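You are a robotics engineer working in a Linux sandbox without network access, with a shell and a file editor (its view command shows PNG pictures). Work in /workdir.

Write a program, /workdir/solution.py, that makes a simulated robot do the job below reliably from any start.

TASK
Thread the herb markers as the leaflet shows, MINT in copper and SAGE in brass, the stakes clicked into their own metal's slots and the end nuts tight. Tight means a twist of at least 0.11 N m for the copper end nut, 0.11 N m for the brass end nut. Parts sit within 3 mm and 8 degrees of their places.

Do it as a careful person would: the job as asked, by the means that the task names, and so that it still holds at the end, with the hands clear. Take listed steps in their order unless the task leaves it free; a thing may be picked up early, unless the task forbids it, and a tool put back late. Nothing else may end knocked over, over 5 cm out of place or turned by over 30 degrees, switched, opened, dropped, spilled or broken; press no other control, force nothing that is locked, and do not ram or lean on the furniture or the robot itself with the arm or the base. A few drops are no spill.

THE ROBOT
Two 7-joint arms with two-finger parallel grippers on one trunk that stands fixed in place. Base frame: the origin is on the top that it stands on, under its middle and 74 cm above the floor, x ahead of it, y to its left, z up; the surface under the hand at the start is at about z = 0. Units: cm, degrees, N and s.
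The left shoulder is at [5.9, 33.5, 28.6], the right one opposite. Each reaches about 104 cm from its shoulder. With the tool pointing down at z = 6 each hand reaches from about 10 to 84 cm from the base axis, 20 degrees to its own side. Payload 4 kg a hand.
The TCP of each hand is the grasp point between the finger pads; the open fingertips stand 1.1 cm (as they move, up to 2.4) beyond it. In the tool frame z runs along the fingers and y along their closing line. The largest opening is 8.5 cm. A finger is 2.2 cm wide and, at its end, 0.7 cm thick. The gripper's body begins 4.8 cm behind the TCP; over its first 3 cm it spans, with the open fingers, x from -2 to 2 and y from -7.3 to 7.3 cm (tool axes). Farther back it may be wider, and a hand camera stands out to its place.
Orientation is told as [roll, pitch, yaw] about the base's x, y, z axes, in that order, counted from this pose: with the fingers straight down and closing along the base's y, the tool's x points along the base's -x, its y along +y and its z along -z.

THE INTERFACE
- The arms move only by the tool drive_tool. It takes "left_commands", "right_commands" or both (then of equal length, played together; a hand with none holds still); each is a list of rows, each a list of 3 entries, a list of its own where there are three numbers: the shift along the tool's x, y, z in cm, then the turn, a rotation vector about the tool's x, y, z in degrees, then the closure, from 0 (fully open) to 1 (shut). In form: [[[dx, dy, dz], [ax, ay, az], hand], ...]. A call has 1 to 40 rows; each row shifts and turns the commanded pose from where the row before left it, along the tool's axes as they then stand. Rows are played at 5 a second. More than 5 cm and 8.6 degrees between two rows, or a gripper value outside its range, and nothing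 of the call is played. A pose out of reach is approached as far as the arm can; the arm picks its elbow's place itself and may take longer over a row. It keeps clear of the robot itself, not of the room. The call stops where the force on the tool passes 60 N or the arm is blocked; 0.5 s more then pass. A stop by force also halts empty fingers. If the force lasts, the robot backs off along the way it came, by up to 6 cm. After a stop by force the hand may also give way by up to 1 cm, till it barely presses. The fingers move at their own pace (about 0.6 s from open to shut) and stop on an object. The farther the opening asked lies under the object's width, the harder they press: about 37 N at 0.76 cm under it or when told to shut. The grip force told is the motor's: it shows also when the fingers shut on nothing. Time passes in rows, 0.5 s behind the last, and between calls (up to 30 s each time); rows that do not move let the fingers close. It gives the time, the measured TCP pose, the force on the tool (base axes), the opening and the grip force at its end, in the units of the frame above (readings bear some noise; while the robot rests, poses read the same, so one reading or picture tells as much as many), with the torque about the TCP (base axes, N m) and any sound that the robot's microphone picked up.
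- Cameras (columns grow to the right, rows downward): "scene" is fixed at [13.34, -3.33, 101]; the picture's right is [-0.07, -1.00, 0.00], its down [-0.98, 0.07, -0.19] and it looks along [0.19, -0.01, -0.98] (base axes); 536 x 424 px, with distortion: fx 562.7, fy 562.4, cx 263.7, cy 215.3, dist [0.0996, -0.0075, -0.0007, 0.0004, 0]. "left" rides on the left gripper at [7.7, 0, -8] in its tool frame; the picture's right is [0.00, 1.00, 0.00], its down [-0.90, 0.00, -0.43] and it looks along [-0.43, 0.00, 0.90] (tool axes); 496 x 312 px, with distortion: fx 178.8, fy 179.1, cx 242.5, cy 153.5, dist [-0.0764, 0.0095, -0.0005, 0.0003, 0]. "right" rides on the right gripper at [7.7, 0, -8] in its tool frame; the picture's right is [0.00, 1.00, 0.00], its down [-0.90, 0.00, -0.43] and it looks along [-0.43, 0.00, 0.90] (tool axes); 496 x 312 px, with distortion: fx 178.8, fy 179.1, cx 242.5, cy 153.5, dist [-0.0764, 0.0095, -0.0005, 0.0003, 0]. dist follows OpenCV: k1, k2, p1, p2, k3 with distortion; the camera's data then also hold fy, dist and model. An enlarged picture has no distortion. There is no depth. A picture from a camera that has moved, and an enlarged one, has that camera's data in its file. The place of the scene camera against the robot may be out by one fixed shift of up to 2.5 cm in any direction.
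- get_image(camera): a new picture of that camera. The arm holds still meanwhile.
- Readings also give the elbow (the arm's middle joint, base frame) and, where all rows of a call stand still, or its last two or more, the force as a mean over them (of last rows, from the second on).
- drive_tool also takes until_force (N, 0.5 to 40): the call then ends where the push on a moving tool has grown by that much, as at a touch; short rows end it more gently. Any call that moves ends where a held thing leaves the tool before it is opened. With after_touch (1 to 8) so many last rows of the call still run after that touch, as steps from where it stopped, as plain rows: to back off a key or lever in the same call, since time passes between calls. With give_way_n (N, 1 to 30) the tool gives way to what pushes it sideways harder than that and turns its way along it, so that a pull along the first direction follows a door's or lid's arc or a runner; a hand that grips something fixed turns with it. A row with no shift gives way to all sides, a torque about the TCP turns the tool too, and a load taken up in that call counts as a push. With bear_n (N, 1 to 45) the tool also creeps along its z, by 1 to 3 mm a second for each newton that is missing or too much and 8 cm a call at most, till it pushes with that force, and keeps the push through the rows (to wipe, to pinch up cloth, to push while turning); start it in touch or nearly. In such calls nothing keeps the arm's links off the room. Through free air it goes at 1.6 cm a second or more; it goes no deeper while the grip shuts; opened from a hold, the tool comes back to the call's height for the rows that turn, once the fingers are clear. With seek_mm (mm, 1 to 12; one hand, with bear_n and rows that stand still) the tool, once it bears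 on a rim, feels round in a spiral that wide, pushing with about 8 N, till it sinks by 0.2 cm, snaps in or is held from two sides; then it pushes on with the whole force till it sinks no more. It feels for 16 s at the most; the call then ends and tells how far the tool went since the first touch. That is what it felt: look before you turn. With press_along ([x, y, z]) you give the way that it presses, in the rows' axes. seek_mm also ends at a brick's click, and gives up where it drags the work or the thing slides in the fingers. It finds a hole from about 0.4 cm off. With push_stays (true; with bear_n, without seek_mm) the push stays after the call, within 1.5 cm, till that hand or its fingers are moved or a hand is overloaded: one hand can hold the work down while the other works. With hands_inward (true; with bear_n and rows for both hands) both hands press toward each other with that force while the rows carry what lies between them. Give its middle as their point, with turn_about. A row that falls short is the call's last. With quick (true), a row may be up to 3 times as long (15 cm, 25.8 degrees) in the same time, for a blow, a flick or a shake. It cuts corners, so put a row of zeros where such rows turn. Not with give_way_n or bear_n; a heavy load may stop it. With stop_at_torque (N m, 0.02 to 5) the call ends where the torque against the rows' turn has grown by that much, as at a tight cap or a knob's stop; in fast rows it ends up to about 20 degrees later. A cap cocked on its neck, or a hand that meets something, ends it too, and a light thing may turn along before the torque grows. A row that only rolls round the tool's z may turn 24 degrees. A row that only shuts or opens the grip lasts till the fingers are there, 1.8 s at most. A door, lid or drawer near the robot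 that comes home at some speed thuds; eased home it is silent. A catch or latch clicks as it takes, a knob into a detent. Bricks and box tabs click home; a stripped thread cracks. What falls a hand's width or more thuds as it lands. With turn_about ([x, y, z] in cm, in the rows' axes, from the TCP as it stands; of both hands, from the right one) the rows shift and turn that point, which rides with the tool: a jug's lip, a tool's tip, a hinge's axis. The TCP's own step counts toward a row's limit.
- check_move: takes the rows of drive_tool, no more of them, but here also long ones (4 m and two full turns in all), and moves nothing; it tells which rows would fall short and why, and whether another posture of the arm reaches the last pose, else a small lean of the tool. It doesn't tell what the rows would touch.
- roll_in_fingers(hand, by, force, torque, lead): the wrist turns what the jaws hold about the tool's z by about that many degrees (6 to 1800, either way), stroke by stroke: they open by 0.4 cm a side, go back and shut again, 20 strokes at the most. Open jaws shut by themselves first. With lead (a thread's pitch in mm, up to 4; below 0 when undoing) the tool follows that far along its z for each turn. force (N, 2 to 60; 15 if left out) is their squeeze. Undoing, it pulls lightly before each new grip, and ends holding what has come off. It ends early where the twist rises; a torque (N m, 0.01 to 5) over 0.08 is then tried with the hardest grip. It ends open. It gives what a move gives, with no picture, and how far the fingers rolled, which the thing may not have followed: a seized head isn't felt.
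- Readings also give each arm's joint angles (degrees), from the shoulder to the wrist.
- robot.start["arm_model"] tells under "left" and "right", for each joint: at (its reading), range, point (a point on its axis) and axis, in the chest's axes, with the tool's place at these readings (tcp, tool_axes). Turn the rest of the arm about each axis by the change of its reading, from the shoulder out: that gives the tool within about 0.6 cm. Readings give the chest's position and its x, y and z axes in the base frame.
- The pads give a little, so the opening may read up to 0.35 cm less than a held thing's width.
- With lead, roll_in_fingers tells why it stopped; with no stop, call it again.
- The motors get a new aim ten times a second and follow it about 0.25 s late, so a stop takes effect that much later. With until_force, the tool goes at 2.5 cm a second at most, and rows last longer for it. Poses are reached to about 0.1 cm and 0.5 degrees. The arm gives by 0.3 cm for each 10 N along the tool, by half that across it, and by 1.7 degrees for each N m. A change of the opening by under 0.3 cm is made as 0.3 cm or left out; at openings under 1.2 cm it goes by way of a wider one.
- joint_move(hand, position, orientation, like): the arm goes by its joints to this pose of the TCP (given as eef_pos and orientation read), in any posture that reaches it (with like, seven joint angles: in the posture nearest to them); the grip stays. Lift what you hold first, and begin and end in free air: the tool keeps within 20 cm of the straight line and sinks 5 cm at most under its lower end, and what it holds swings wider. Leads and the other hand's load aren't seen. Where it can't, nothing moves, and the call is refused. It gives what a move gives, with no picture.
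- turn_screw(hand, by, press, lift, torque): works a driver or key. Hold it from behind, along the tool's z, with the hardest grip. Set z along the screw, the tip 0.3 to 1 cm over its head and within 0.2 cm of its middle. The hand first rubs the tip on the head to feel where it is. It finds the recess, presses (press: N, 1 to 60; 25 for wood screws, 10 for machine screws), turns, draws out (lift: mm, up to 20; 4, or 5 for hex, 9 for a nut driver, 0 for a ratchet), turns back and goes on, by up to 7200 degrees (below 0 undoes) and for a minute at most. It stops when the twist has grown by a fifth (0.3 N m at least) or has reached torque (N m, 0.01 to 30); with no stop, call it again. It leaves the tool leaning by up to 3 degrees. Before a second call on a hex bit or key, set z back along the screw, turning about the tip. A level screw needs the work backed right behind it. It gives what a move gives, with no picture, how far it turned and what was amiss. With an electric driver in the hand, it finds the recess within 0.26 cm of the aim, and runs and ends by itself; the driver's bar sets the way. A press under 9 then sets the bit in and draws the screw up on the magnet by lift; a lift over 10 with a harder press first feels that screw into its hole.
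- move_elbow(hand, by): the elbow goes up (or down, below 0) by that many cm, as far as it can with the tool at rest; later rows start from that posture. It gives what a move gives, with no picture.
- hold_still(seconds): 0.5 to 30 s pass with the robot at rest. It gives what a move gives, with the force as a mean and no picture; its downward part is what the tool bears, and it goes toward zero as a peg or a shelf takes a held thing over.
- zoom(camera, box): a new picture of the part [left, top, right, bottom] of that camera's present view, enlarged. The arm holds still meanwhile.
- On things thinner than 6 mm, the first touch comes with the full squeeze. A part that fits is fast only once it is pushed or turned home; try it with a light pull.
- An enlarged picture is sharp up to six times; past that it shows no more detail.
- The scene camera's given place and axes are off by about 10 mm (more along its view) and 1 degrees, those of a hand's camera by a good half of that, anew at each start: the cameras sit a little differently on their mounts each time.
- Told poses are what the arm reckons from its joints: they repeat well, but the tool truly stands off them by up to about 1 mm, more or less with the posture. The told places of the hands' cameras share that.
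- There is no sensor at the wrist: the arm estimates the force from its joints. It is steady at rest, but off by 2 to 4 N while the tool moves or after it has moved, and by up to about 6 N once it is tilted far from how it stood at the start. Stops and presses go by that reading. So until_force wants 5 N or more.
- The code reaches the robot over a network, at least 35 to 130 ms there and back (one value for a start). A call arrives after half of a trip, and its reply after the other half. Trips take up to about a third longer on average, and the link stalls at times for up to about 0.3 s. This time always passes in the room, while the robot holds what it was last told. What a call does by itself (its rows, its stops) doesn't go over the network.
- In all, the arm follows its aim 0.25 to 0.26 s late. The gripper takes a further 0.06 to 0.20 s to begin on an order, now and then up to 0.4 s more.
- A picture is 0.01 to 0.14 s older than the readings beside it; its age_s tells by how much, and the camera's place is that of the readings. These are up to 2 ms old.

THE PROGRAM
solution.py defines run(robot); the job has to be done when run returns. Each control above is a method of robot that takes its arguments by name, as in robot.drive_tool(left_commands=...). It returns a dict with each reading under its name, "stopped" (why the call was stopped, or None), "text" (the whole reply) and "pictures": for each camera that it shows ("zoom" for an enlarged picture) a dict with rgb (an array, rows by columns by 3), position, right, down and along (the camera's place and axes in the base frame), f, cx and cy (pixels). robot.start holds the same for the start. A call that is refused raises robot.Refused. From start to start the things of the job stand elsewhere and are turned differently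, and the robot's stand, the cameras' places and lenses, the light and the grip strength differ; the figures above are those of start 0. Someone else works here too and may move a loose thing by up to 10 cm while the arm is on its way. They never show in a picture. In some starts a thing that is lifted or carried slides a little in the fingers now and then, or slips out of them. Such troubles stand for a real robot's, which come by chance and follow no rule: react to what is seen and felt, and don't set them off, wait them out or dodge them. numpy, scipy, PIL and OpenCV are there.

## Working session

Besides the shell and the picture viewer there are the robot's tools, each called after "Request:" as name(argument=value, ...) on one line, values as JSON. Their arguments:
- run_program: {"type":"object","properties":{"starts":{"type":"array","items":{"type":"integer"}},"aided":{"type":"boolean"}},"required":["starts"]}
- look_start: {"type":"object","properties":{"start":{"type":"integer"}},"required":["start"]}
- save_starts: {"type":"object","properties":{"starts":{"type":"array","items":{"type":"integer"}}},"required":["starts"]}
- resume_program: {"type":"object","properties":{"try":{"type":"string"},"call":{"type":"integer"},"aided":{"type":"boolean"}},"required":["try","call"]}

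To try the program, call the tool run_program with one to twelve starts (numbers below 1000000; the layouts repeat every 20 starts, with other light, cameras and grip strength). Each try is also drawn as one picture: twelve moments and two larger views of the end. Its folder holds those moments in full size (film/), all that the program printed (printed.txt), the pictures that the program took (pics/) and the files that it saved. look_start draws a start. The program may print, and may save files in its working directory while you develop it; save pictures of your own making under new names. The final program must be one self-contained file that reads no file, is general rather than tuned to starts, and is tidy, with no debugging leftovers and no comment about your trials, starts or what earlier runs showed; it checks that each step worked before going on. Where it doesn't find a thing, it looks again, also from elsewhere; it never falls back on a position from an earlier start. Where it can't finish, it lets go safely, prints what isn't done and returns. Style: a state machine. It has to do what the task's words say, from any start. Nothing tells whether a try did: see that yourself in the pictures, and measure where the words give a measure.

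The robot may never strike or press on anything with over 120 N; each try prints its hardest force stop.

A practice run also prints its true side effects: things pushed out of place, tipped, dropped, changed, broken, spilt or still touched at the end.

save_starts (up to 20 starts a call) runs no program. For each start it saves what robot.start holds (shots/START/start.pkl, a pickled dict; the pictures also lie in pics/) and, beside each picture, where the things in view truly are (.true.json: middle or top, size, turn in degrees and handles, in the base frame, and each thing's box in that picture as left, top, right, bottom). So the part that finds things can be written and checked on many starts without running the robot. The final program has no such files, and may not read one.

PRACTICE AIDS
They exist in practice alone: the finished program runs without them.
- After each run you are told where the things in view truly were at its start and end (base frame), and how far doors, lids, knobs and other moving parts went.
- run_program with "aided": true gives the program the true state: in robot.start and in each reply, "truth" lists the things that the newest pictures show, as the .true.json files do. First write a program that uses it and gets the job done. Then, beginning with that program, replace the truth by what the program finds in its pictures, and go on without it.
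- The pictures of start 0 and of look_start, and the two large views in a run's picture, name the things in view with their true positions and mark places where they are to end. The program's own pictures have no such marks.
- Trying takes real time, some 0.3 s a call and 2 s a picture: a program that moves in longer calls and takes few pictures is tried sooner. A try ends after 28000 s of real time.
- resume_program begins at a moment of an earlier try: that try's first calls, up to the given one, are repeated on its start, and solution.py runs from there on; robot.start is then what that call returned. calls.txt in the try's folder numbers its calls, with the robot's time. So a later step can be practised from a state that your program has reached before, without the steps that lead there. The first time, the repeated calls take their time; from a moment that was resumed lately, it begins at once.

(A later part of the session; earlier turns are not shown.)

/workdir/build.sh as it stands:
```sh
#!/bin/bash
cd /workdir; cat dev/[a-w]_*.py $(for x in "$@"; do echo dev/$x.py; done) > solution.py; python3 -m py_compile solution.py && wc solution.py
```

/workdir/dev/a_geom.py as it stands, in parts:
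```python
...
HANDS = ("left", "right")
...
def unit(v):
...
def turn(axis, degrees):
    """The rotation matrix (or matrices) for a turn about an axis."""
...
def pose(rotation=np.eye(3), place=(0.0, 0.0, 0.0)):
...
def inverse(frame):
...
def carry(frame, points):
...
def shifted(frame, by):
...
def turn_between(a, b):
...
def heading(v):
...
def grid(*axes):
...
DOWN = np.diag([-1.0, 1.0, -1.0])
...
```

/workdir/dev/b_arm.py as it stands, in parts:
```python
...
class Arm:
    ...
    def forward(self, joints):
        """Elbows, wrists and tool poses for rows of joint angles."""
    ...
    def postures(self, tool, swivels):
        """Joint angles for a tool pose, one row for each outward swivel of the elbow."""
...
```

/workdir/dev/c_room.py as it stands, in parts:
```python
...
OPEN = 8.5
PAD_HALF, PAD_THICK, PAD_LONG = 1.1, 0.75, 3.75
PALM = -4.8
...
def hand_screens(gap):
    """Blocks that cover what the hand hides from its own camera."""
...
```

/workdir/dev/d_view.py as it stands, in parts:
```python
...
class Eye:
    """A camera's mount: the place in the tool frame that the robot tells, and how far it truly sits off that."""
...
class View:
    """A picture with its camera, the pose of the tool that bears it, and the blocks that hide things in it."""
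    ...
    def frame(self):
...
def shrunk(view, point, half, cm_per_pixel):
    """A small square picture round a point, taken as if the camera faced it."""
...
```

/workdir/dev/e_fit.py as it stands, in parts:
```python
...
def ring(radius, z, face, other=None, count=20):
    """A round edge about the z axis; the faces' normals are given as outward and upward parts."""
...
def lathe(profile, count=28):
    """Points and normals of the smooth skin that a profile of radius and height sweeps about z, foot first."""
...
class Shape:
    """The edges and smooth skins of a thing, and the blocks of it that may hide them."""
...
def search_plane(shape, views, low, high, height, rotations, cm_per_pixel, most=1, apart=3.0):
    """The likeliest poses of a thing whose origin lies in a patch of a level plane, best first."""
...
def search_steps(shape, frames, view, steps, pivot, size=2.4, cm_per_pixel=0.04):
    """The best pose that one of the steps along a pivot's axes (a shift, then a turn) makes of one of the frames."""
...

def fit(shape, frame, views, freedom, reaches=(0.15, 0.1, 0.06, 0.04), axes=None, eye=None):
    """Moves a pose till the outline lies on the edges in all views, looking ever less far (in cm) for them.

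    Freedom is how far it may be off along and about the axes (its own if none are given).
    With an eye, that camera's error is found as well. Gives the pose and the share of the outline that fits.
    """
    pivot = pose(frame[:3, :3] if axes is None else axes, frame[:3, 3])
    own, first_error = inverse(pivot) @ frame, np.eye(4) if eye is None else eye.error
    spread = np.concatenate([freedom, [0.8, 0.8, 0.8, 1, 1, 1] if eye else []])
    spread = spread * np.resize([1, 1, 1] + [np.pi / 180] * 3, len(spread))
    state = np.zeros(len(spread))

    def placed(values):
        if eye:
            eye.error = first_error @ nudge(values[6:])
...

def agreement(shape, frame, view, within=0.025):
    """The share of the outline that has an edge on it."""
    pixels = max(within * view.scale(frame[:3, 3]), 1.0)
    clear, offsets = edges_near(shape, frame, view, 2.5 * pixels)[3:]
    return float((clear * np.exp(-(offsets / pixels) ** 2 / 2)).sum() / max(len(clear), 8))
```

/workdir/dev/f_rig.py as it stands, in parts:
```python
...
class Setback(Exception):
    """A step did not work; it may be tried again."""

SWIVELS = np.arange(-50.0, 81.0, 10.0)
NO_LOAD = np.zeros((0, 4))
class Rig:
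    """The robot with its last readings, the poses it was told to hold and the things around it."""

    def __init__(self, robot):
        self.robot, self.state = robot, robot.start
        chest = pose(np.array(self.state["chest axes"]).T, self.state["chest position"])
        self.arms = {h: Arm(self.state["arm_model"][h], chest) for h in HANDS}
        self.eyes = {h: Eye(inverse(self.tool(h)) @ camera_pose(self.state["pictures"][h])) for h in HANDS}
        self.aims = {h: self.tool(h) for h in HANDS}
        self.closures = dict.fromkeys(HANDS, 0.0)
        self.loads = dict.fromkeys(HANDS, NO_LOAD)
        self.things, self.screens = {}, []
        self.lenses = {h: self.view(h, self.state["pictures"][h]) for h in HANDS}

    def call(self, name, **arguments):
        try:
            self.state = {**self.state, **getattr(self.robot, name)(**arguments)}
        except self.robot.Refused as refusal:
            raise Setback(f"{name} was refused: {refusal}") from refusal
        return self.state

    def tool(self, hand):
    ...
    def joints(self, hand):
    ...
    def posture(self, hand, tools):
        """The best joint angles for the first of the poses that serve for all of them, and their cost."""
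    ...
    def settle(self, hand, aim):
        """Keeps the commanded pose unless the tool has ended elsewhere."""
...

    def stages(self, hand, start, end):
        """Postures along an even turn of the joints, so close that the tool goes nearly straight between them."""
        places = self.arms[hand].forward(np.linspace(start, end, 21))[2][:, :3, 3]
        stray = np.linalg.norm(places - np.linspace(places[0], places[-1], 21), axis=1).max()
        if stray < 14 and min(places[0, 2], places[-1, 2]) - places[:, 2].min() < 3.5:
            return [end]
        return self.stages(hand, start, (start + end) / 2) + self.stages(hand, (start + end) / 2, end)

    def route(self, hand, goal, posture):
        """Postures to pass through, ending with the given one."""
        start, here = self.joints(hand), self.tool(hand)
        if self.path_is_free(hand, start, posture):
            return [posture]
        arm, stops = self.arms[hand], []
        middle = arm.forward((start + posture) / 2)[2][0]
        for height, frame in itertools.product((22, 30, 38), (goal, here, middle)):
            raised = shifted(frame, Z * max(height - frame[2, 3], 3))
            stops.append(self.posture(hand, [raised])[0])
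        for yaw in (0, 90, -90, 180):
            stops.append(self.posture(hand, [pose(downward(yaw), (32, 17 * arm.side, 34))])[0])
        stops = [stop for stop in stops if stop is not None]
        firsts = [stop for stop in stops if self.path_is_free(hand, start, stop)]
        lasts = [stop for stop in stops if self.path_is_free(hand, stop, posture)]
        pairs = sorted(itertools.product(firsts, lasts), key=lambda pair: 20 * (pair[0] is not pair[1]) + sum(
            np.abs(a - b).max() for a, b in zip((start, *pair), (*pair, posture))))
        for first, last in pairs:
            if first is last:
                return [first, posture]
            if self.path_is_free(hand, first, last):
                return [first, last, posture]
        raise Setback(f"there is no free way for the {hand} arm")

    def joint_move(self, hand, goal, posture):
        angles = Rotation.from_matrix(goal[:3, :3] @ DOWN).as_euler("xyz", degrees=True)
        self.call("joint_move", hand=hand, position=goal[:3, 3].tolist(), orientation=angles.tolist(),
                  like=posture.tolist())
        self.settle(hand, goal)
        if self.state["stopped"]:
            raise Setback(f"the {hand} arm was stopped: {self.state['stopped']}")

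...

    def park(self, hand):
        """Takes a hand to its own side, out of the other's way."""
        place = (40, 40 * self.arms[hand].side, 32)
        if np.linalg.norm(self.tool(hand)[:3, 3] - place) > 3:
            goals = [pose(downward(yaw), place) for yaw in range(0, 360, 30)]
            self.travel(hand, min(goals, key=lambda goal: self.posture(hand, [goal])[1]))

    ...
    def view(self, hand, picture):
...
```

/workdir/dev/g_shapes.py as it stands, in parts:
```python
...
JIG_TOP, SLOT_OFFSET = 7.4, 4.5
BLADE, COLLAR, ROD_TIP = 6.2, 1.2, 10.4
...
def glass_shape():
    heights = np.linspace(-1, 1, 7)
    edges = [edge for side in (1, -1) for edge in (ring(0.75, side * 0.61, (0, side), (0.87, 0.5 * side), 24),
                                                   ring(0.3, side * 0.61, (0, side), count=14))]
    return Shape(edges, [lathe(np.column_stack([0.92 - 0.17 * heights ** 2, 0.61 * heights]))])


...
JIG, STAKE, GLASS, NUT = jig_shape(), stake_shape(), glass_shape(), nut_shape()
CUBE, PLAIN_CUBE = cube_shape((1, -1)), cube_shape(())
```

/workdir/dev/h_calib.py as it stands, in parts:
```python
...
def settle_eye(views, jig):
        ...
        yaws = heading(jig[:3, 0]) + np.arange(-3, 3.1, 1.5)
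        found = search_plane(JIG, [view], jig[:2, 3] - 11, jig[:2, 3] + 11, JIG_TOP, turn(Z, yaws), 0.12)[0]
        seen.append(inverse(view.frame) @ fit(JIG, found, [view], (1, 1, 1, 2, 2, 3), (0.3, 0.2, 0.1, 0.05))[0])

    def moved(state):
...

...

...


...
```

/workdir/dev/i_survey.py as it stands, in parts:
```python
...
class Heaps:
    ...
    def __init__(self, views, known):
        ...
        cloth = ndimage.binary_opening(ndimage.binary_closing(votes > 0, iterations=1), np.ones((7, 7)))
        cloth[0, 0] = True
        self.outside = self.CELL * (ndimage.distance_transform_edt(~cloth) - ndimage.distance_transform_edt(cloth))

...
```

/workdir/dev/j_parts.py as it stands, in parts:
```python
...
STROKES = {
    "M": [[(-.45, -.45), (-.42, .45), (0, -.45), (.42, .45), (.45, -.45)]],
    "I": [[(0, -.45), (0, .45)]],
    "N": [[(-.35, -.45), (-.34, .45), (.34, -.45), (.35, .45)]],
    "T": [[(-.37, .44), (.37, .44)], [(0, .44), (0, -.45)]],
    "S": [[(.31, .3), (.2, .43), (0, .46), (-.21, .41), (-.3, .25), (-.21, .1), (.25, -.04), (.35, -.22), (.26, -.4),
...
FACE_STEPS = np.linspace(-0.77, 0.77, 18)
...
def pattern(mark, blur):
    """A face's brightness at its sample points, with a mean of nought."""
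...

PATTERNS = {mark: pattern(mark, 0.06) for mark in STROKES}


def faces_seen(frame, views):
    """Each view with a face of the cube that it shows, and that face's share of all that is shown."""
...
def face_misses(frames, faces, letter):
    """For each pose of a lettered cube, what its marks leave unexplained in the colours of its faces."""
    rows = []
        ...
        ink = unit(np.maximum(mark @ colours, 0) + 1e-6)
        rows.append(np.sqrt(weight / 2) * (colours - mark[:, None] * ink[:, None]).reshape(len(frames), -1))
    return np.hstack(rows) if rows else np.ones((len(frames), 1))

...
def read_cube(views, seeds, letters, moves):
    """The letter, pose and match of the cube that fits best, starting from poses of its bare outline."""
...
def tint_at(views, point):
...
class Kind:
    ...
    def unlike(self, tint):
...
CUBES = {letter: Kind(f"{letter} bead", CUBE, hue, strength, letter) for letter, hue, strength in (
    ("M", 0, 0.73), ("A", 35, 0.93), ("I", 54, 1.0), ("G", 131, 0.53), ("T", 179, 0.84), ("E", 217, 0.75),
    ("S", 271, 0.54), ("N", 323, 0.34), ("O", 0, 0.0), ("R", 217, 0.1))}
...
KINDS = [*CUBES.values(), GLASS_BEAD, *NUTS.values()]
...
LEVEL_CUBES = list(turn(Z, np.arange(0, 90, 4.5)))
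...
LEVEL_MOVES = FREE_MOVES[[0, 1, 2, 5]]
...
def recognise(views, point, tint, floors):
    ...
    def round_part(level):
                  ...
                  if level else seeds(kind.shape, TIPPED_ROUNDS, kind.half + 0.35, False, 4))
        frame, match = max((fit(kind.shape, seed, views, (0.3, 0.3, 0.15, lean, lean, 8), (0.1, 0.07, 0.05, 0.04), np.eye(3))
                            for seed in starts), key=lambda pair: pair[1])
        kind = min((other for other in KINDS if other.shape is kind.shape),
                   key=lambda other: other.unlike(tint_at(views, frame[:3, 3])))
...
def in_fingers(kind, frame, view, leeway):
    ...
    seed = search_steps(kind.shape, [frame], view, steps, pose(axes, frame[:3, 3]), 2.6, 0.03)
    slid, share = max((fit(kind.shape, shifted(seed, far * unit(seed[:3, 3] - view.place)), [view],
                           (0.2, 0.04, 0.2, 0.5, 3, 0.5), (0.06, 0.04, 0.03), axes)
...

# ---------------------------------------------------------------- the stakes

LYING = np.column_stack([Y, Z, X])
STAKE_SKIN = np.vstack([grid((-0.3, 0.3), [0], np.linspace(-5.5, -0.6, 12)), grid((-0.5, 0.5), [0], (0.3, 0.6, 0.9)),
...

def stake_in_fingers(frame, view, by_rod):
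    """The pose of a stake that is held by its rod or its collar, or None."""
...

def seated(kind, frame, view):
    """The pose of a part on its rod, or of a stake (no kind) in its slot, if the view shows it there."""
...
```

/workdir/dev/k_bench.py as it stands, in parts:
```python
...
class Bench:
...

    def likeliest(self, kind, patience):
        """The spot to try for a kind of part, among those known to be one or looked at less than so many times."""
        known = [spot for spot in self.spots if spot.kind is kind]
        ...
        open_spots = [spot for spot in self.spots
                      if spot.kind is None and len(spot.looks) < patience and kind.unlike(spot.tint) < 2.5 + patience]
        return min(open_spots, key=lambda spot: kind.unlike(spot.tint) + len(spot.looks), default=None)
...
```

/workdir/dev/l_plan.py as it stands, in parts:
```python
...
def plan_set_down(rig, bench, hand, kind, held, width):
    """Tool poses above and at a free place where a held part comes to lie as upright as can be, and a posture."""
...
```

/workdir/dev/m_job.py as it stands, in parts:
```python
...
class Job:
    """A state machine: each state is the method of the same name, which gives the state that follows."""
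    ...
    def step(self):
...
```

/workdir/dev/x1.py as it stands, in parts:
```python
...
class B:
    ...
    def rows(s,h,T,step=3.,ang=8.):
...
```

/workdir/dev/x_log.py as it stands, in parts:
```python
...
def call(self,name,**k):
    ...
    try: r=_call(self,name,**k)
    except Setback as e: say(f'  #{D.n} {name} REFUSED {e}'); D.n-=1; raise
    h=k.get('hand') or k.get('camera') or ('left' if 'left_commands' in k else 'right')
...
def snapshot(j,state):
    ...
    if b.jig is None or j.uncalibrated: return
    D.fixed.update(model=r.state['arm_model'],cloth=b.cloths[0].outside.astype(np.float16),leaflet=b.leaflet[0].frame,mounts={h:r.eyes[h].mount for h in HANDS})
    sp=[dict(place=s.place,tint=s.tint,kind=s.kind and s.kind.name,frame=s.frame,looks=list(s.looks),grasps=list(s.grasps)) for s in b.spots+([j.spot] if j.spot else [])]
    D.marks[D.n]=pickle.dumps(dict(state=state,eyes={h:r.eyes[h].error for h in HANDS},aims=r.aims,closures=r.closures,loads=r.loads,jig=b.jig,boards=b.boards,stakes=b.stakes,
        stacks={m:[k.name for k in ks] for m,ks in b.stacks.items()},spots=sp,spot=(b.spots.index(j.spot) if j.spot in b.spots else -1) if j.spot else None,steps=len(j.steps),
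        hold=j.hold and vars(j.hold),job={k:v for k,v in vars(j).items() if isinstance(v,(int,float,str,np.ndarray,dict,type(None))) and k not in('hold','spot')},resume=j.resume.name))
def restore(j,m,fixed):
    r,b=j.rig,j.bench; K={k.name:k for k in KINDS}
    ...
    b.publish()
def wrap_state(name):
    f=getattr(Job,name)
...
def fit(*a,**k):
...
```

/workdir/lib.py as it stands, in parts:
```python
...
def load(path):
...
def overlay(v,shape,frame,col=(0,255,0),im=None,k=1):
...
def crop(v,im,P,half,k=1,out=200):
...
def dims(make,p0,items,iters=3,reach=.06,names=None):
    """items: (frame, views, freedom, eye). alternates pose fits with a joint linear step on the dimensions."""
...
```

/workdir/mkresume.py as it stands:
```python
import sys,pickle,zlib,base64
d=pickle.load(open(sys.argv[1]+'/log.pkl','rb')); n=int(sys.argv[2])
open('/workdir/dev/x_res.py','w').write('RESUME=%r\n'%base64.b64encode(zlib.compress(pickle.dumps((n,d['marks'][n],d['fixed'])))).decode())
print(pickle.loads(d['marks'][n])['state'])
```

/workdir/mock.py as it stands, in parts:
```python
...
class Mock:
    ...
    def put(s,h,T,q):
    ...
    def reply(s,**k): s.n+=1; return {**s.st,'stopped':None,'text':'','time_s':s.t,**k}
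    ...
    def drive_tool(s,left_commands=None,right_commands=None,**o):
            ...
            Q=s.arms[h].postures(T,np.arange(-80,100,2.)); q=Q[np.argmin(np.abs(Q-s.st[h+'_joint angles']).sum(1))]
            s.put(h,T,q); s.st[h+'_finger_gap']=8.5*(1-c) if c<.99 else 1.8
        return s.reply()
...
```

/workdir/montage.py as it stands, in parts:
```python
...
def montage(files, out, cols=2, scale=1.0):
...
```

View /workdir/v/m.png

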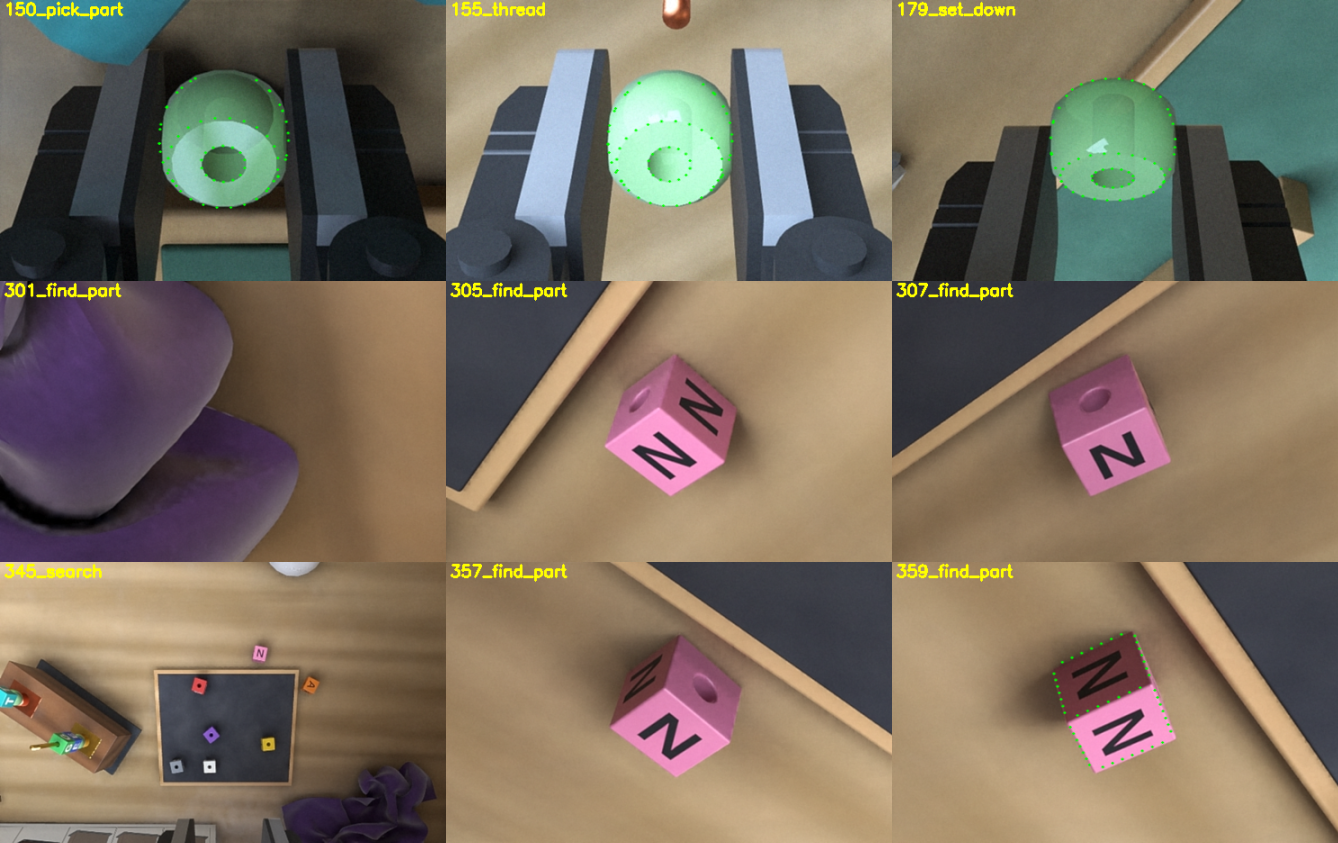

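```bash
cd /workdir && cat >> lib.py <<'EOF'
def runlog(run):
    d=pickle.load(open(f'/workdir/runs/{run}/log.pkl','rb')); V={}
    for l in d['log']:
        e=Eye(l['mount']); e.error=l['eye']; v=View(l['pic'],e,l['tool'],[s.moved(l['tool']) for s in hand_screens(l['gap'])]); v.hand=l['hand']; v.log=l; V[l['n']]=v
    return V,d
def tf(F): return f'{F[:3,3]} z{F[:3,2]} head {heading(F[:3,0]):.1f}'
def delta(F,F2): d=inverse(F)@F2; return np.r_[d[:3,3],np.degrees(Rotation.from_matrix(d[:3,:3]).as_rotvec())]
EOF
cat > t31.py <<'EOF'
from lib import *
V,d=runlog('017_start3'); vs=[V[305],V[307]]; p=np.array([20.81,28.35,.9])
m=pickle.loads(d['marks'][303]); sp=min(m['spots'],key=lambda s:np.linalg.norm(s['place']-p)); t=sp['tint']
print(t,[(k.name,round(k.unlike(t),1)) for k in sorted(KINDS,key=lambda k:k.unlike(t))[:4]])
print([(np.round(s['place'][:2]),round(CUBES['N'].unlike(s['tint']),1)) for s in m['spots']])
for vs in ([V[305],V[307]],[V[357],V[359]]):
  small=[shrunk(v,p,3,.04) for v in vs]
  st=search_plane(PLAIN_CUBE,vs,p[:2]-2.8,p[:2]+2.8,.85,LEVEL_CUBES,.06,3,.2)
  print([tf(s) for s in st]); r=read_cube(small,st,['N','M','S'],LEVEL_MOVES); print(r[0],tf(r[1]),r[2],CUBES['N'].unlike(tint_at(vs,r[1][:3,3])),tint_at(vs,r[1][:3,3]))
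  for f in faces_seen(r[1],small): print(f[1],round(f[2],2),round(1-2*(face_misses(r[1][None],[(f[0],f[1],1)],'N')**2).sum(),2))
cv2.imwrite('v/m.png',np.uint8(np.clip(128+10*d['fixed']['cloth'].astype(float),0,255)*(d['fixed']['cloth']>0)).repeat(3,0).repeat(3,1))
EOF
python3 t31.py
```

```text
[ 0.18 -0.2 ] [('N bead', 0.8), ('S bead', 2.5), ('M bead', 3.0), ('O bead', 3.6)]
[(array([42., 46.]), 3.0), (array([39., 48.]), 3.7), (array([38., 52.]), 0.8), (array([38., 50.]), 1.4), (array([37., 16.]), 2.7), (array([37., 21.]), 2.2), (array([35.,  8.]), 3.0), (array([34., 30.]), 13.7), (array([32., 21.]), 5.4), (array([31.,  9.]), 2.3), (array([25., 36.]), 12.4), (array([25., 19.]), 6.3), (array([22., -4.]), 2.1), (array([21., 28.]), 0.8), (array([ 35., -43.]), 3.6), (array([27., -8.]), 2.2), (array([ 24., -14.]), 7.1), (array([ 24., -30.]), 4.8), (array([38., 52.]), 0.8)]
['[20.85 28.39  0.85] z[0. 0. 1.] head 76.5', '[20.85 28.45  0.85] z[0. 0. 1.] head 0.0', '[20.79 28.03  0.85] z[0. 0. 1.] head 81.0']
N [20.84 28.37  0.96] z[-0.98  0.17  0.  ] head 80.0 0.71663974718234 1.2385628360479717 [ 0.42 -0.22]
2 0.2 0.78
3 0.22 0.84
5 0.14 -0.53
3 0.22 0.88
5 0.21 -0.15
['[20.91 28.27  0.85] z[0. 0. 1.] head 81.0', '[20.85 28.27  0.85] z[0. 0. 1.] head 0.0', '[20.97 28.63  0.85] z[0. 0. 1.] head 81.0']
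N [20.93 28.38  0.98] z[-0.98  0.2   0.  ] head 0.0 0.8068966561826627 0.8770221501032425 [ 0.39 -0.24]
0 0.22 0.85
1 0.15 0.54
5 0.2 -0.02
0 0.22 0.87
1 0.21 0.74
```

View /workdir/v/m.png

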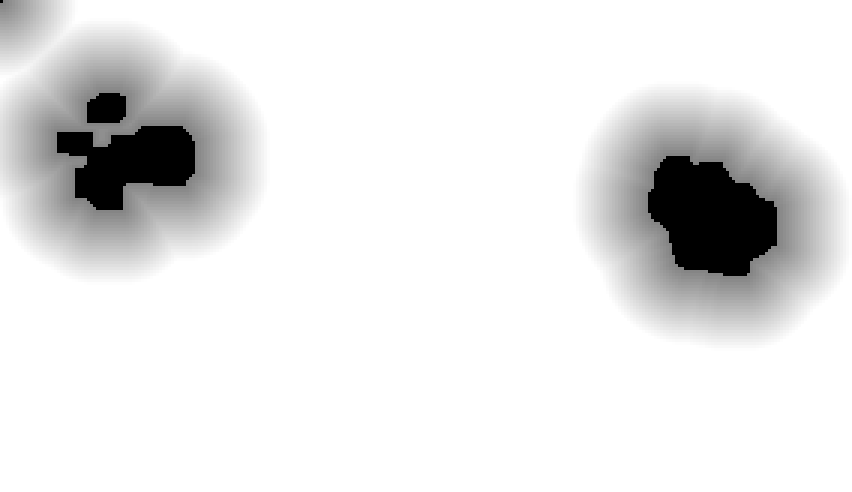

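```bash
cd /workdir && grep -l recognise t*.py; cat t21.py 2>/dev/null | head -40; cat > t32.py <<'EOF'
from lib import *
V,d=runlog('017_start3')
def make(p):
    r,b,h,hole,top=p; heights=np.linspace(-1,1,7)
    edges=[e for s in(1,-1) for e in(ring(top,s*h,(0,s),(.87,.5*s),24),ring(hole,s*h,(0,s),count=14))]
    return Shape(edges,[lathe(np.column_stack([r-b*heights**2,h*heights]))])
F={n:V[n].log['drawn'][0][1] for n in (150,175,196,201,146,171,192,164,209)}
F[155]=V[155].tool@inverse(V[150].tool)@F[150]; F[179]=V[179].tool@inverse(V[175].tool)@F[175]
items=[[F[n],[V[n]],(.05,.05,.05,.5,.5,.5),None] for n in F]
p=dims(make,[.92,.17,.61,.3,.75],items,6,.07)
S=make(p); montage([crop(V[n],overlay(V[n],S,it[0],(0,0,255),k=2),it[0][:3,3],1.3,2,260) for n,it in zip(F,items)],'v/m.png',6,1)
print([delta(F[n],it[0])[:3] for n,it in zip(F,items)])
EOF
python3 t32.py
```

```text
t24.py
from lib import *
import shutil
D=loadall(); E={}
for s,d in D.items():
    E[s]={}; t=d['truth']['threading jig']
    for h in HANDS:
        old=d['eyes'][h].error; d['eyes'][h].error=np.eye(4)
        J=pose(turn(Z,t['yaw']),np.array(t['centre'])+(0,0,3.7))
        vs=[v for v in d['views']['jig'] if v.hand==h]; J,a=settle_eye(vs,J); y0=heading(J[:,0]); z0=J[2,3]
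        more=[v for v in d['views']['survey']+d['views']['middle']+start_views(s,d)[HANDS.index(h):][:1] if v.eye is d['eyes'][h]]
        J,a=fit(JIG,J,vs+more*6,(1,1,1,.01,.01,2),(.12,.08,.06,.04,.04),eye=d['eyes'][h]); E[s][h]=d['eyes'][h].error
        print(s,h,'yaw %.2f -> %.2f (true %d) z %.2f -> %.2f'%(y0,heading(J[:,0]),t['yaw'],z0,J[2,3]),J[:2,3]-t['centre'][:2],round(a,2))
pickle.dump(E,open('data/eyes.pkl','wb'))
[0.919 0.166 0.615 0.299 0.74 ] agree 0.61 0.5
[0.92  0.166 0.619 0.298 0.732] agree 0.64 0.55
[0.923 0.168 0.623 0.299 0.725] agree 0.67 0.58
[0.926 0.168 0.626 0.3   0.719] agree 0.7 0.62
[0.928 0.161 0.626 0.301 0.717] agree 0.73 0.62
[0.929 0.151 0.624 0.301 0.716] agree 0.74 0.62
[array([-0.02,  0.01, -0.03]), array([ 0.  ,  0.08, -0.06]), array([-0.02, -0.02,  0.01]), array([-0.03, -0.03, -0.01]), array([-0.01, -0.  ,  0.05]), array([-0.02, -0.01, -0.  ]), array([-0.  , -0.01,  0.06]), array([0.01, 0.01, 0.08]), array([ 0.02,  0.01, -0.  ]), array([-0.01,  0.  , -0.03]), array([ 0.  ,  0.1 , -0.07])]
```

View /workdir/v/m.png

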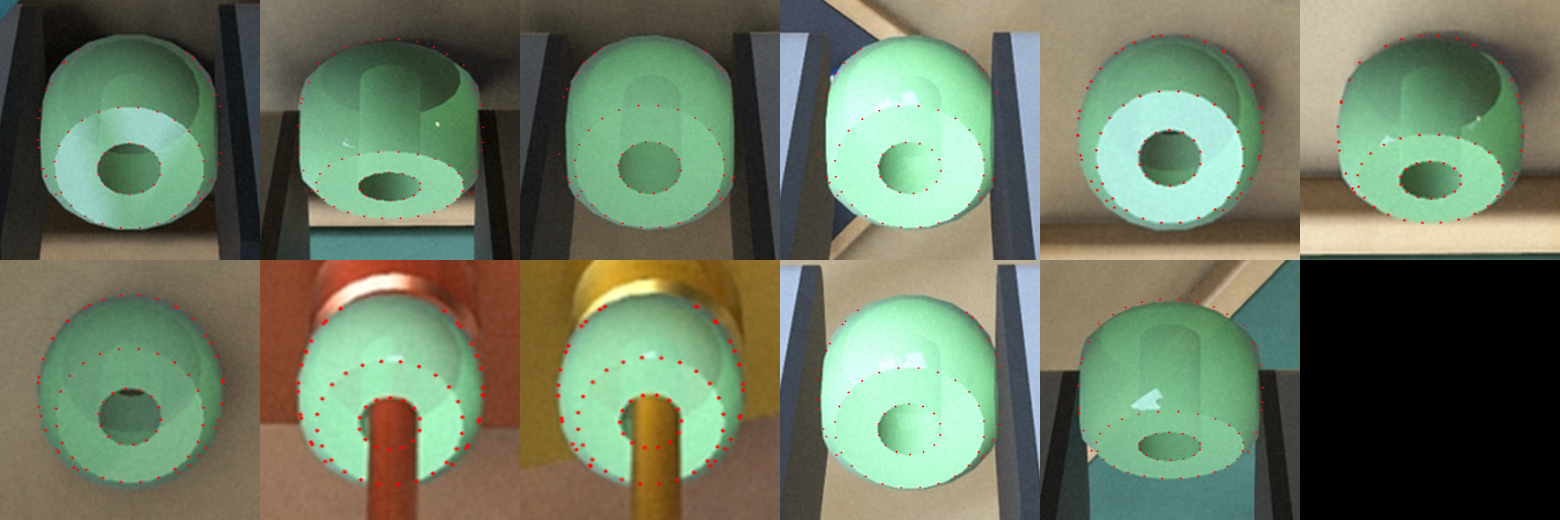

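```bash
cd /workdir && python3 - <<'EOF'
p='/workdir/dev/x_log.py'; s=open(p).read()
s=s.replace("dict(state=state,eyes","dict(state=state,readings={k:v for k,v in r.state.items() if k not in('pictures','text','truth','arm_model')},eyes")
s=s.replace("REFUSED {e}')","REFUSED {e} {k}')")
open(p,'w').write(s)
EOF
cat > off.py <<'EOF'
# offline restore of a logged moment on the kinematic mock
from mock import *
import sys
src=open('/workdir/dev/x_log.py').read(); exec(src[src.index('def restore'):src.index('def wrap_state')])
def offline(run,n):
    V,d=runlog(run); m=pickle.loads(d['marks'][n]); R=Mock(0); R.start['arm_model']=d['fixed']['model']
    R.st.update(m.get('readings',{})); R.start.update(m.get('readings',{})); j=Job(R); restore(j,m,d['fixed']); R.arms=j.rig.arms
    return j,V,m
EOF
cat > t33.py <<'EOF'
from off import *
j,V,m=offline('017_start3',367); rig=j.rig; R=rig.robot
for h in HANDS:
    l=[v.log for v in V.values() if v.hand==h][-1]; Q=rig.arms[h].postures(m['aims'][h],np.arange(-80,100,2.)); q=Q[np.argmin(np.abs(Q-l['joints']).sum(1))] if h=='left' else rig.posture(h,[m['aims'][h]])[0]
    R.put(h,m['aims'][h],q); R.st[h+'_finger_gap']=1.8
rig.state=R.reply()
(a,t),post=plan_set_down(rig,j.bench,'left',j.step.kind,j.hold.frame,1.8)
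print(rig.joints('left'),post,tf(a)); way=[rig.joints('left')]+rig.route('left',a,post); print(way)
for x,y in zip(way,way[1:]):
    print(rig.stages('left',x,y)); e,w,T=rig.arms['left'].forward(np.linspace(x,y,9)); print(np.hstack([e,w,T[:,:3,3],T[:,:3,2]]))
EOF
python3 t33.py; grep -h -c "" runs/017_start3/calls.txt; sed -n 366,371p runs/017_start3/calls.txt | cut -c1-400
```

```text
[ -8.8   32.34 -30.1  128.1   12.47  54.12 -21.11] [-10.29  58.9  -48.52 125.46 -10.31  39.32 127.77] [15.58  6.9   9.43] z[-0.71 -0.41 -0.57] head -150.0
[array([ -8.8 ,  32.34, -30.1 , 128.1 ,  12.47,  54.12, -21.11]), array([-10.29,  58.9 , -48.52, 125.46, -10.31,  39.32, 127.77])]
[array([-10.29,  58.9 , -48.52, 125.46, -10.31,  39.32, 127.77])]
[[28.04 37.6  64.13 37.19 25.35 36.63 21.97 28.16  9.83 -0.49  0.09 -0.87]
 [30.02 37.99 62.77 37.47 24.6  35.29 21.17 25.42  8.99 -0.53  0.03 -0.85]
 [31.92 38.38 61.29 37.68 23.85 33.98 20.32 22.67  8.38 -0.56 -0.04 -0.83]
 [33.73 38.76 59.7  37.8  23.11 32.71 19.44 19.93  8.   -0.59 -0.1  -0.8 ]
 [35.44 39.14 58.01 37.86 22.38 31.49 18.56 17.21  7.86 -0.62 -0.17 -0.76]
 [37.05 39.52 56.22 37.86 21.66 30.33 17.71 14.54  7.94 -0.65 -0.23 -0.72]
 [38.55 39.89 54.33 37.8  20.95 29.22 16.92 11.92  8.24 -0.67 -0.29 -0.68]
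 [39.94 40.25 52.36 37.7  20.25 28.17 16.21  9.37  8.74 -0.69 -0.35 -0.63]
 [41.21 40.59 50.31 37.56 19.58 27.19 15.61  6.9   9.43 -0.71 -0.41 -0.57]]
368
366 697.8 s zoom
367 699.0 s drive_tool
368 709.8 s joint_move
```

```bash
cd /workdir && python3 mkresume.py runs/017_start3 367 && cat > dev/x6.py <<'EOF'
def exp(self,state):
    rig=self.rig; h='left'; T0=rig.tool(h); q0=rig.joints(h)
    (a,t),post=plan_set_down(rig,self.bench,h,self.step.kind,self.hold.frame,1.8)
    def tryit(tag,T,q):
        try: rig.joint_move(h,T,q); print(tag,'ok',rig.joints(h)); ok=True
        except Setback as e: print(tag,'refused',T[:3,3],q); return
        try: rig.joint_move(h,T0,q0)
        except Setback as e: print('back refused'); rig.joint_move(h,shifted(T,12*Z),rig.joints(h)); rig.joint_move(h,shifted(T0,12*Z),q0); rig.joint_move(h,T0,q0)
    tryit('full',a,post)
    for f in (.25,.5,.75,.9):
        q=q0+f*(post-q0); tryit(f,rig.arms[h].forward(q)[2][0],q)
    for dz in (2,5,10):
        T=shifted(a,dz*Z); tryit(f'dz{dz}',T,rig.posture(h,[T])[0])
    for dx in (2,5,10):
        T=shifted(a,dx*X); tryit(f'dx{dx}',T,rig.posture(h,[T])[0])
Job.run=exp
EOF
./build.sh x_log x_res x6
```

```text
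WITHDRAW
  2264  13610 167131 solution.py
```

Request:
resume_program(try="017_start3", call=367, aided=true)

```text
start 3: the program ran to its end; ended at 727 s after 16 calls; force stops 0; side effects: marker n is still touched; picture: runs/018_start3/film.png
truly, at the start (base frame, cm): threading jig middle [30.3, 0.3, 3.7], turned 54.0 degrees; round glass bead middle [42.3, -36.2, 0.6], turned 81.0 degrees; teal letter bead middle [39.4, 25.6, 1.7], turned -124.0 degrees; pink letter bead middle [20.9, 28.4, 0.9], turned -100.0 degrees; yellow letter bead middle [33.9, 30.0, 1.7], turned -174.0 degrees; red letter bead middle [25.4, 19.5, 1.7], turned -17.0 degrees; round glass bead middle [26.0, -36.4, 0.6], turned -95.0 degrees; blue letter bead middle [26.5, 15.2, 1.7], turned 168.0 degrees; green letter bead middle [35.1, 36.7, 0.9], turned 177.0 degrees; orange letter bead middle [25.3, 36.1, 0.9], turned 155.0 degrees; purple letter bead middle [32.5, 21.2, 1.7], turned -51.0 degrees; copper marker stake middle [33.0, -18.5, 2.8], turned -90.0 degrees; copper end nut middle [24.0, -29.9, 1.7], turned -153.0 degrees; brass marker stake middle [33.0, -24.0, 2.8], turned -90.0 degrees; brass end nut middle [24.3, -13.6, 0.9], turned -146.0 degrees; white letter bead middle [37.4, 20.9, 1.7], turned -87.0 degrees
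truly, at the end (base frame, cm): threading jig middle [30.3, 0.3, 3.7], turned 54.0 degrees; teal letter bead middle [27.6, -3.3, 10.7], turned -124.0 degrees; pink letter bead middle [20.9, 28.3, 7.9], turned 21.0 degrees; red letter bead middle [25.4, 19.5, 1.7], turned -17.0 degrees; blue letter bead middle [32.9, 3.9, 10.7], turned -125.0 degrees; green letter bead middle [32.9, 3.9, 12.5], turned 55.0 degrees; orange letter bead middle [25.3, 36.1, 0.9], turned 155.0 degrees; purple letter bead middle [32.5, 21.2, 1.7], turned -51.0 degrees; copper marker stake middle [27.6, -3.3, 9.5], turned 54.0 degrees; copper end nut middle [24.0, -29.9, 1.7], turned -153.0 degrees; brass marker stake middle [32.9, 4.0, 9.5], turned 54.0 degrees; brass end nut middle [24.3, -13.6, 0.9], turned -146.0 degrees; black bead board middle [31.9, 23.5, 0.4], turned -90.0 degrees; white letter bead middle [37.4, 20.9, 1.7], turned -87.0 degrees; grey letter bead middle [37.4, 15.7, 1.7], turned -80.0 degrees; teal t-shirt middle [38.0, -48.7, 3.2], its own corners (two of the hem, then the upper outer ends) [[38.5, -56.6, 0.1], [37.6, -49.4, 0.1], [47.8, -43.7, 0.1], [30.3, -54.2, 0.1]], the middle of its top edge [40.2, -40.3, 0.5], 20% lying open
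full refused [15.58  6.9   9.43] [-10.31  58.88 -48.53 125.51 -10.32  39.3  127.77]
0.25 ok [-11.7  40.1 -37.9 127.3   8.6  50.9  13.7]
0.5 ok [-10.7  46.1 -41.1 126.7   2.4  47.   51.5]
0.75 ok [-11.3  53.  -45.7 126.1  -3.1  43.1  88.9]
0.9 refused [16.08  8.84  8.96] [-10.41  56.31 -47.04 125.77  -7.85  40.83 112.6 ]
dz2 refused [15.58  6.9  11.43] [-11.5   56.16 -50.7  125.51 -11.33  41.7  126.41]
dz5 refused [15.58  6.9  14.43] [ -7.45  46.42 -43.45 125.31 -23.58  48.79 136.87]
dz10 refused [15.58  6.9  19.43] [-11.73  39.93 -49.42 123.55 -24.22  56.1  131.65]
dx2 refused [17.58  6.9   9.43] [-11.01  59.18 -48.35 122.07  -8.92  42.96 127.  ]
dx5 refused [20.58  6.9   9.43] [ -5.69  54.7  -37.72 117.   -18.47  50.44 138.4 ]
dx10 refused [25.58  6.9   9.43] [ -6.15  56.44 -36.83 107.8  -15.47  58.3  136.16]
```

```bash
cd /workdir && cat > ed.py <<'EOF'
def edit(name,*pairs):
    p=f'/workdir/dev/{name}.py'; s=open(p).read()
    for a,b in zip(pairs[::2],pairs[1::2]):
        assert s.count(a)==1,(name,s.count(a),a[:80]); s=s.replace(a,b)
    open(p,'w').write(s)
def between(name,a,b,new):
    p=f'/workdir/dev/{name}.py'; s=open(p).read(); i=s.index(a); j=s.index(b,i) if b else len(s)
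    open(p,'w').write(s[:i]+new+s[j:])
EOF
python3 - <<'EOF'
from ed import *
edit('c_room','PAD_HALF, PAD_THICK, PAD_LONG = 1.1, 0.75, 3.75','PAD_HALF, PAD_THICK = 1.1, 0.75')
edit('g_shapes','ring(0.75, side * 0.61, (0, side)','ring(0.715, side * 0.62, (0, side)','ring(0.3, side * 0.61,','ring(0.3, side * 0.62,','[0.92 - 0.17 * heights ** 2, 0.61 * heights]','[0.925 - 0.16 * heights ** 2, 0.62 * heights]')
edit('e_fit','axes=None, eye=None):','axes=None, about=None, eye=None):',
'''    Freedom is how far it may be off along and about the axes (its own if none are given).
''','''    Freedom is how far it may be off along the axes and about a point (its own, if none are given).
''','else axes, frame[:3, 3])','else axes, frame[:3, 3] if about is None else about)')
edit('h_calib','''        found = search_plane(JIG, [view], jig[:2, 3] - 11, jig[:2, 3] + 11, JIG_TOP, turn(Z, yaws), 0.12)[0]
        seen.append(inverse(view.frame) @ fit(JIG, found, [view], (1, 1, 1, 2, 2, 3), (0.3, 0.2, 0.1, 0.05))[0])
''','''        seeds = [search_plane(JIG, [view], jig[:2, 3] - 11, jig[:2, 3] + 11, height, turn(Z, yaws), 0.12)[0]
                 for height in JIG_TOP + np.linspace(-1.4, 1.4, 5)]
        seen.append(inverse(view.frame) @ best_fit(JIG, seeds, [view], (1, 1, 1, 2, 2, 3), (0.3, 0.2, 0.1, 0.05))[0])
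''')
edit('e_fit','''def agreement(''','''def best_fit(shape, seeds, *arguments, **options):
    return max((fit(shape, seed, *arguments, **options) for seed in seeds), key=lambda pair: pair[1])


def agreement(''')
edit('i_survey','''        cloth[0, 0] = True
''','''        cloth = ndimage.distance_transform_edt(ndimage.distance_transform_edt(~cloth) <= 4) > 4
        cloth[0, 0] = True
''')
edit('j_parts','''        rows.append(np.sqrt(weight / 2) * (colours - mark[:, None] * ink[:, None]).reshape(len(frames), -1))
''','''        heed = np.sqrt(weight / 2) * (1 if k < 4 else OUTSIDE_HOLE[:, None])
        rows.append((heed * (colours - mark[:, None] * ink[:, None])).reshape(len(frames), -1))
''','''PATTERNS = {mark: pattern(mark, 0.06) for mark in STROKES}
''','''PATTERNS = {mark: pattern(mark, 0.06) for mark in STROKES}
OUTSIDE_HOLE = np.interp(np.linalg.norm(grid(FACE_STEPS, FACE_STEPS), axis=1), (0.3, 0.45), (0.4, 1))
''','''        frame, match = max((fit(kind.shape, seed, views, (0.3, 0.3, 0.15, lean, lean, 8), (0.1, 0.07, 0.05, 0.04), np.eye(3))
                            for seed in starts), key=lambda pair: pair[1])
''','''        frame, match = best_fit(kind.shape, starts, views, (0.3, 0.3, 0.15, lean, lean, 8), (0.1, 0.07, 0.05, 0.04), np.eye(3))
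''')
between('j_parts','    slid, share = max((fit(kind.shape, shifted(seed','\n\n# ---------------------------------------------------------------- the stakes','''    sight = unit(seed[:3, 3] - view.place)
    slid, share = best_fit(kind.shape, [shifted(seed, far * sight) for far in (-0.6, -0.3, 0, 0.3, 0.6)], [view],
                           (0.2, 0.04, 0.2, 0.5, 3, 0.5), (0.06, 0.04, 0.03), axes)
    if max(share, steady_share) < 0.35:
        return None
    still = np.linalg.norm((steady - frame)[:3, 3]) < leeway
    alike = np.linalg.norm(np.cross((slid - steady)[:3, 3], sight)) < 0.08 and turn_between(slid, steady) < 8
    return steady if (still and alike) or steady_share > share - (0.1 if still else -0.02) else slid
''')
between('j_parts','def stake_in_fingers','def seated','''def offered_stake(frame, giver_view, taker_view):
    """The pose of a stake that is held by its collar, as both hands' cameras see it, or None."""
    collar, axes = carry(frame, Z * COLLAR / 2), giver_view.tool[:3, :3]
    shifts = np.arange(-0.8, 0.81, 0.1)
    steps = grid(shifts, [0], shifts, [0], np.arange(-20, 20.1, 0.5), [0])
    seed = search_steps(STAKE, [frame], taker_view, steps, pose(axes, collar), 8.0, 0.06)
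    found, share = best_fit(STAKE, [frame, seed], [giver_view, taker_view], (0.3, 0.3, 0.3, 4, 4, 4), (0.2, 0.1, 0.06, 0.04),
                            about=collar)
    return found if share > 0.35 else None


def hanging_stake(frame, view):
    """The pose of a stake that is held by its rod, or None. It may have slid along the rod and swung between the pads."""
    steps = grid([0], [0], np.arange(-0.6, 1.6, 0.1), [0], np.arange(-15, 15.1, 0.25), [0])
    pads = view.tool @ pose(place=0.5 * Z)
    seed = search_steps(STAKE, [frame], view, steps, pads, 4.5)
    found, share = best_fit(STAKE, [frame, seed], [view], (0.001, 0.02, 0.1, 0.5, 3, 8), (0.06, 0.04, 0.03, 0.02),
                            pads[:3, :3], pads[:3, 3])
    return found if share > 0.35 else None


''')
edit('f_rig','''        self.things, self.screens = {}, []
''','''        self.things, self.screens, self.sounds = {}, [], ""
''','''            raise Setback(f"{name} was refused: {refusal}") from refusal
''','''            raise Refusal(f"{name} was refused: {refusal}") from refusal
        self.sounds += "".join(line for line in self.state["text"].splitlines() if line.startswith("heard"))
''','''SWIVELS = ''','''class Refusal(Setback):
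    """The robot would not carry out a call."""


SWIVELS = ''')
between('f_rig','    def stages(self','    def route(','')
between('f_rig','    def joint_move(self','    def park(','''    def turn_joints(self, hand, start, end, goal=None):
        """Turns the joints evenly, in stages so short that the robot has no cause to choose another way."""
        tools = self.arms[hand].forward(np.linspace(start, end, 21))[2]
        goal, places = tools[-1] if goal is None else goal, tools[:, :3, 3]
        stray = np.linalg.norm(places - np.linspace(places[0], places[-1], 21), axis=1).max()
        if stray < 14 and min(places[0, 2], places[-1, 2]) - places[:, 2].min() < 3.5:
            angles = Rotation.from_matrix(goal[:3, :3] @ DOWN).as_euler("xyz", degrees=True)
            try:
                self.call("joint_move", hand=hand, position=goal[:3, 3].tolist(), orientation=angles.tolist(),
                          like=end.tolist())
            except Refusal:
                if np.abs(end - start).max() < 15:
                    raise
            else:
                self.settle(hand, goal)
                if self.state["stopped"]:
                    raise Setback(f"the {hand} arm was stopped: {self.state['stopped']}")
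                return
        self.turn_joints(hand, start, (start + end) / 2)
        self.turn_joints(hand, (start + end) / 2, end, goal)

    def travel(self, hand, goal, posture=None):
        """Takes the tool to a pose, round whatever is in the way."""
        posture = self.posture(hand, [goal])[0] if posture is None else posture
        if posture is None:
            raise Setback(f"the {hand} arm cannot reach its goal")
        for stop in self.route(hand, goal, posture):
            self.turn_joints(hand, self.joints(hand), stop, goal if stop is posture else None)

''')
edit('k_bench','''    def likeliest(self, kind, patience):
        """The spot to try for a kind of part, among those known to be one or looked at less than so many times."""''','''    def likeliest(self, kind, patience):
        """The spot to try for a kind of part; with more patience, less likely ones are looked at, and more often."""''',
'''                      if spot.kind is None and len(spot.looks) < patience and kind.unlike(spot.tint) < 2.5 + patience]''',
'''                      if spot.kind is None and kind.unlike(spot.tint) + len(spot.looks) < 3 + patience]''')
EOF
cat t24.py | head -50
```

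```text
from lib import *
import time,sys,io,contextlib
D=loadall(); rng=np.random.default_rng(0); R=pickle.load(open('data/scene.pkl','rb')); M={}
L=dict(red='M',yellow='I',pink='N',teal='T',purple='S',orange='A',green='G',blue='E',white='O',grey='R')
t0=time.time(); n=0
def floors(s,p):
    dd=min(Block.between((-a,-b,-9),(a,b,9),R[s]['B'][h]).distance(p) for h,(a,b) in BOARD_HALVES.items())
    return [0] if dd>1.7 else [.8] if dd<-.6 else [0,.8]
for s,d in D.items():
    for k,t in parts_of(d).items():
        if k not in d['views']: continue
        vs=d['views'][k]; c=np.array(t['centre']); p=c+rng.normal(0,.25,3); buf=io.StringIO(); n+=1
        with contextlib.redirect_stdout(buf): r=recognise(vs,p,tint_at(d['views']['survey'][int(c[1]<0):][:1],c+rng.normal(0,.1,3)),floors(s,p))
        want=L[k.split()[0]]+' bead' if 'letter' in k else 'glass bead' if 'glass' in k else k
        for part in buf.getvalue().split('    ')[1:]:
            w=part.split(); M.setdefault((w[0],want.split()[-1] if 'letter' not in k else 'cube'),[]).append(float(w[-2]))
        if r is None: print(s,k,t['tilt'],'NONE',buf.getvalue()); continue
        kind,F,level=r; a=min(angle_between(F[:3,:3]@u,Z) for u in kind.ups)
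        if kind.name!=want or abs(a-t['tilt'])>6 or np.linalg.norm((F[:3,3]-c)*(1,1,.5))>.3: print(s,k,t['tilt'],round(a),F[:3,3]-c,buf.getvalue())
print((time.time()-t0)/n,{k:(min(v),max(v)) for k,v in M.items()})
```

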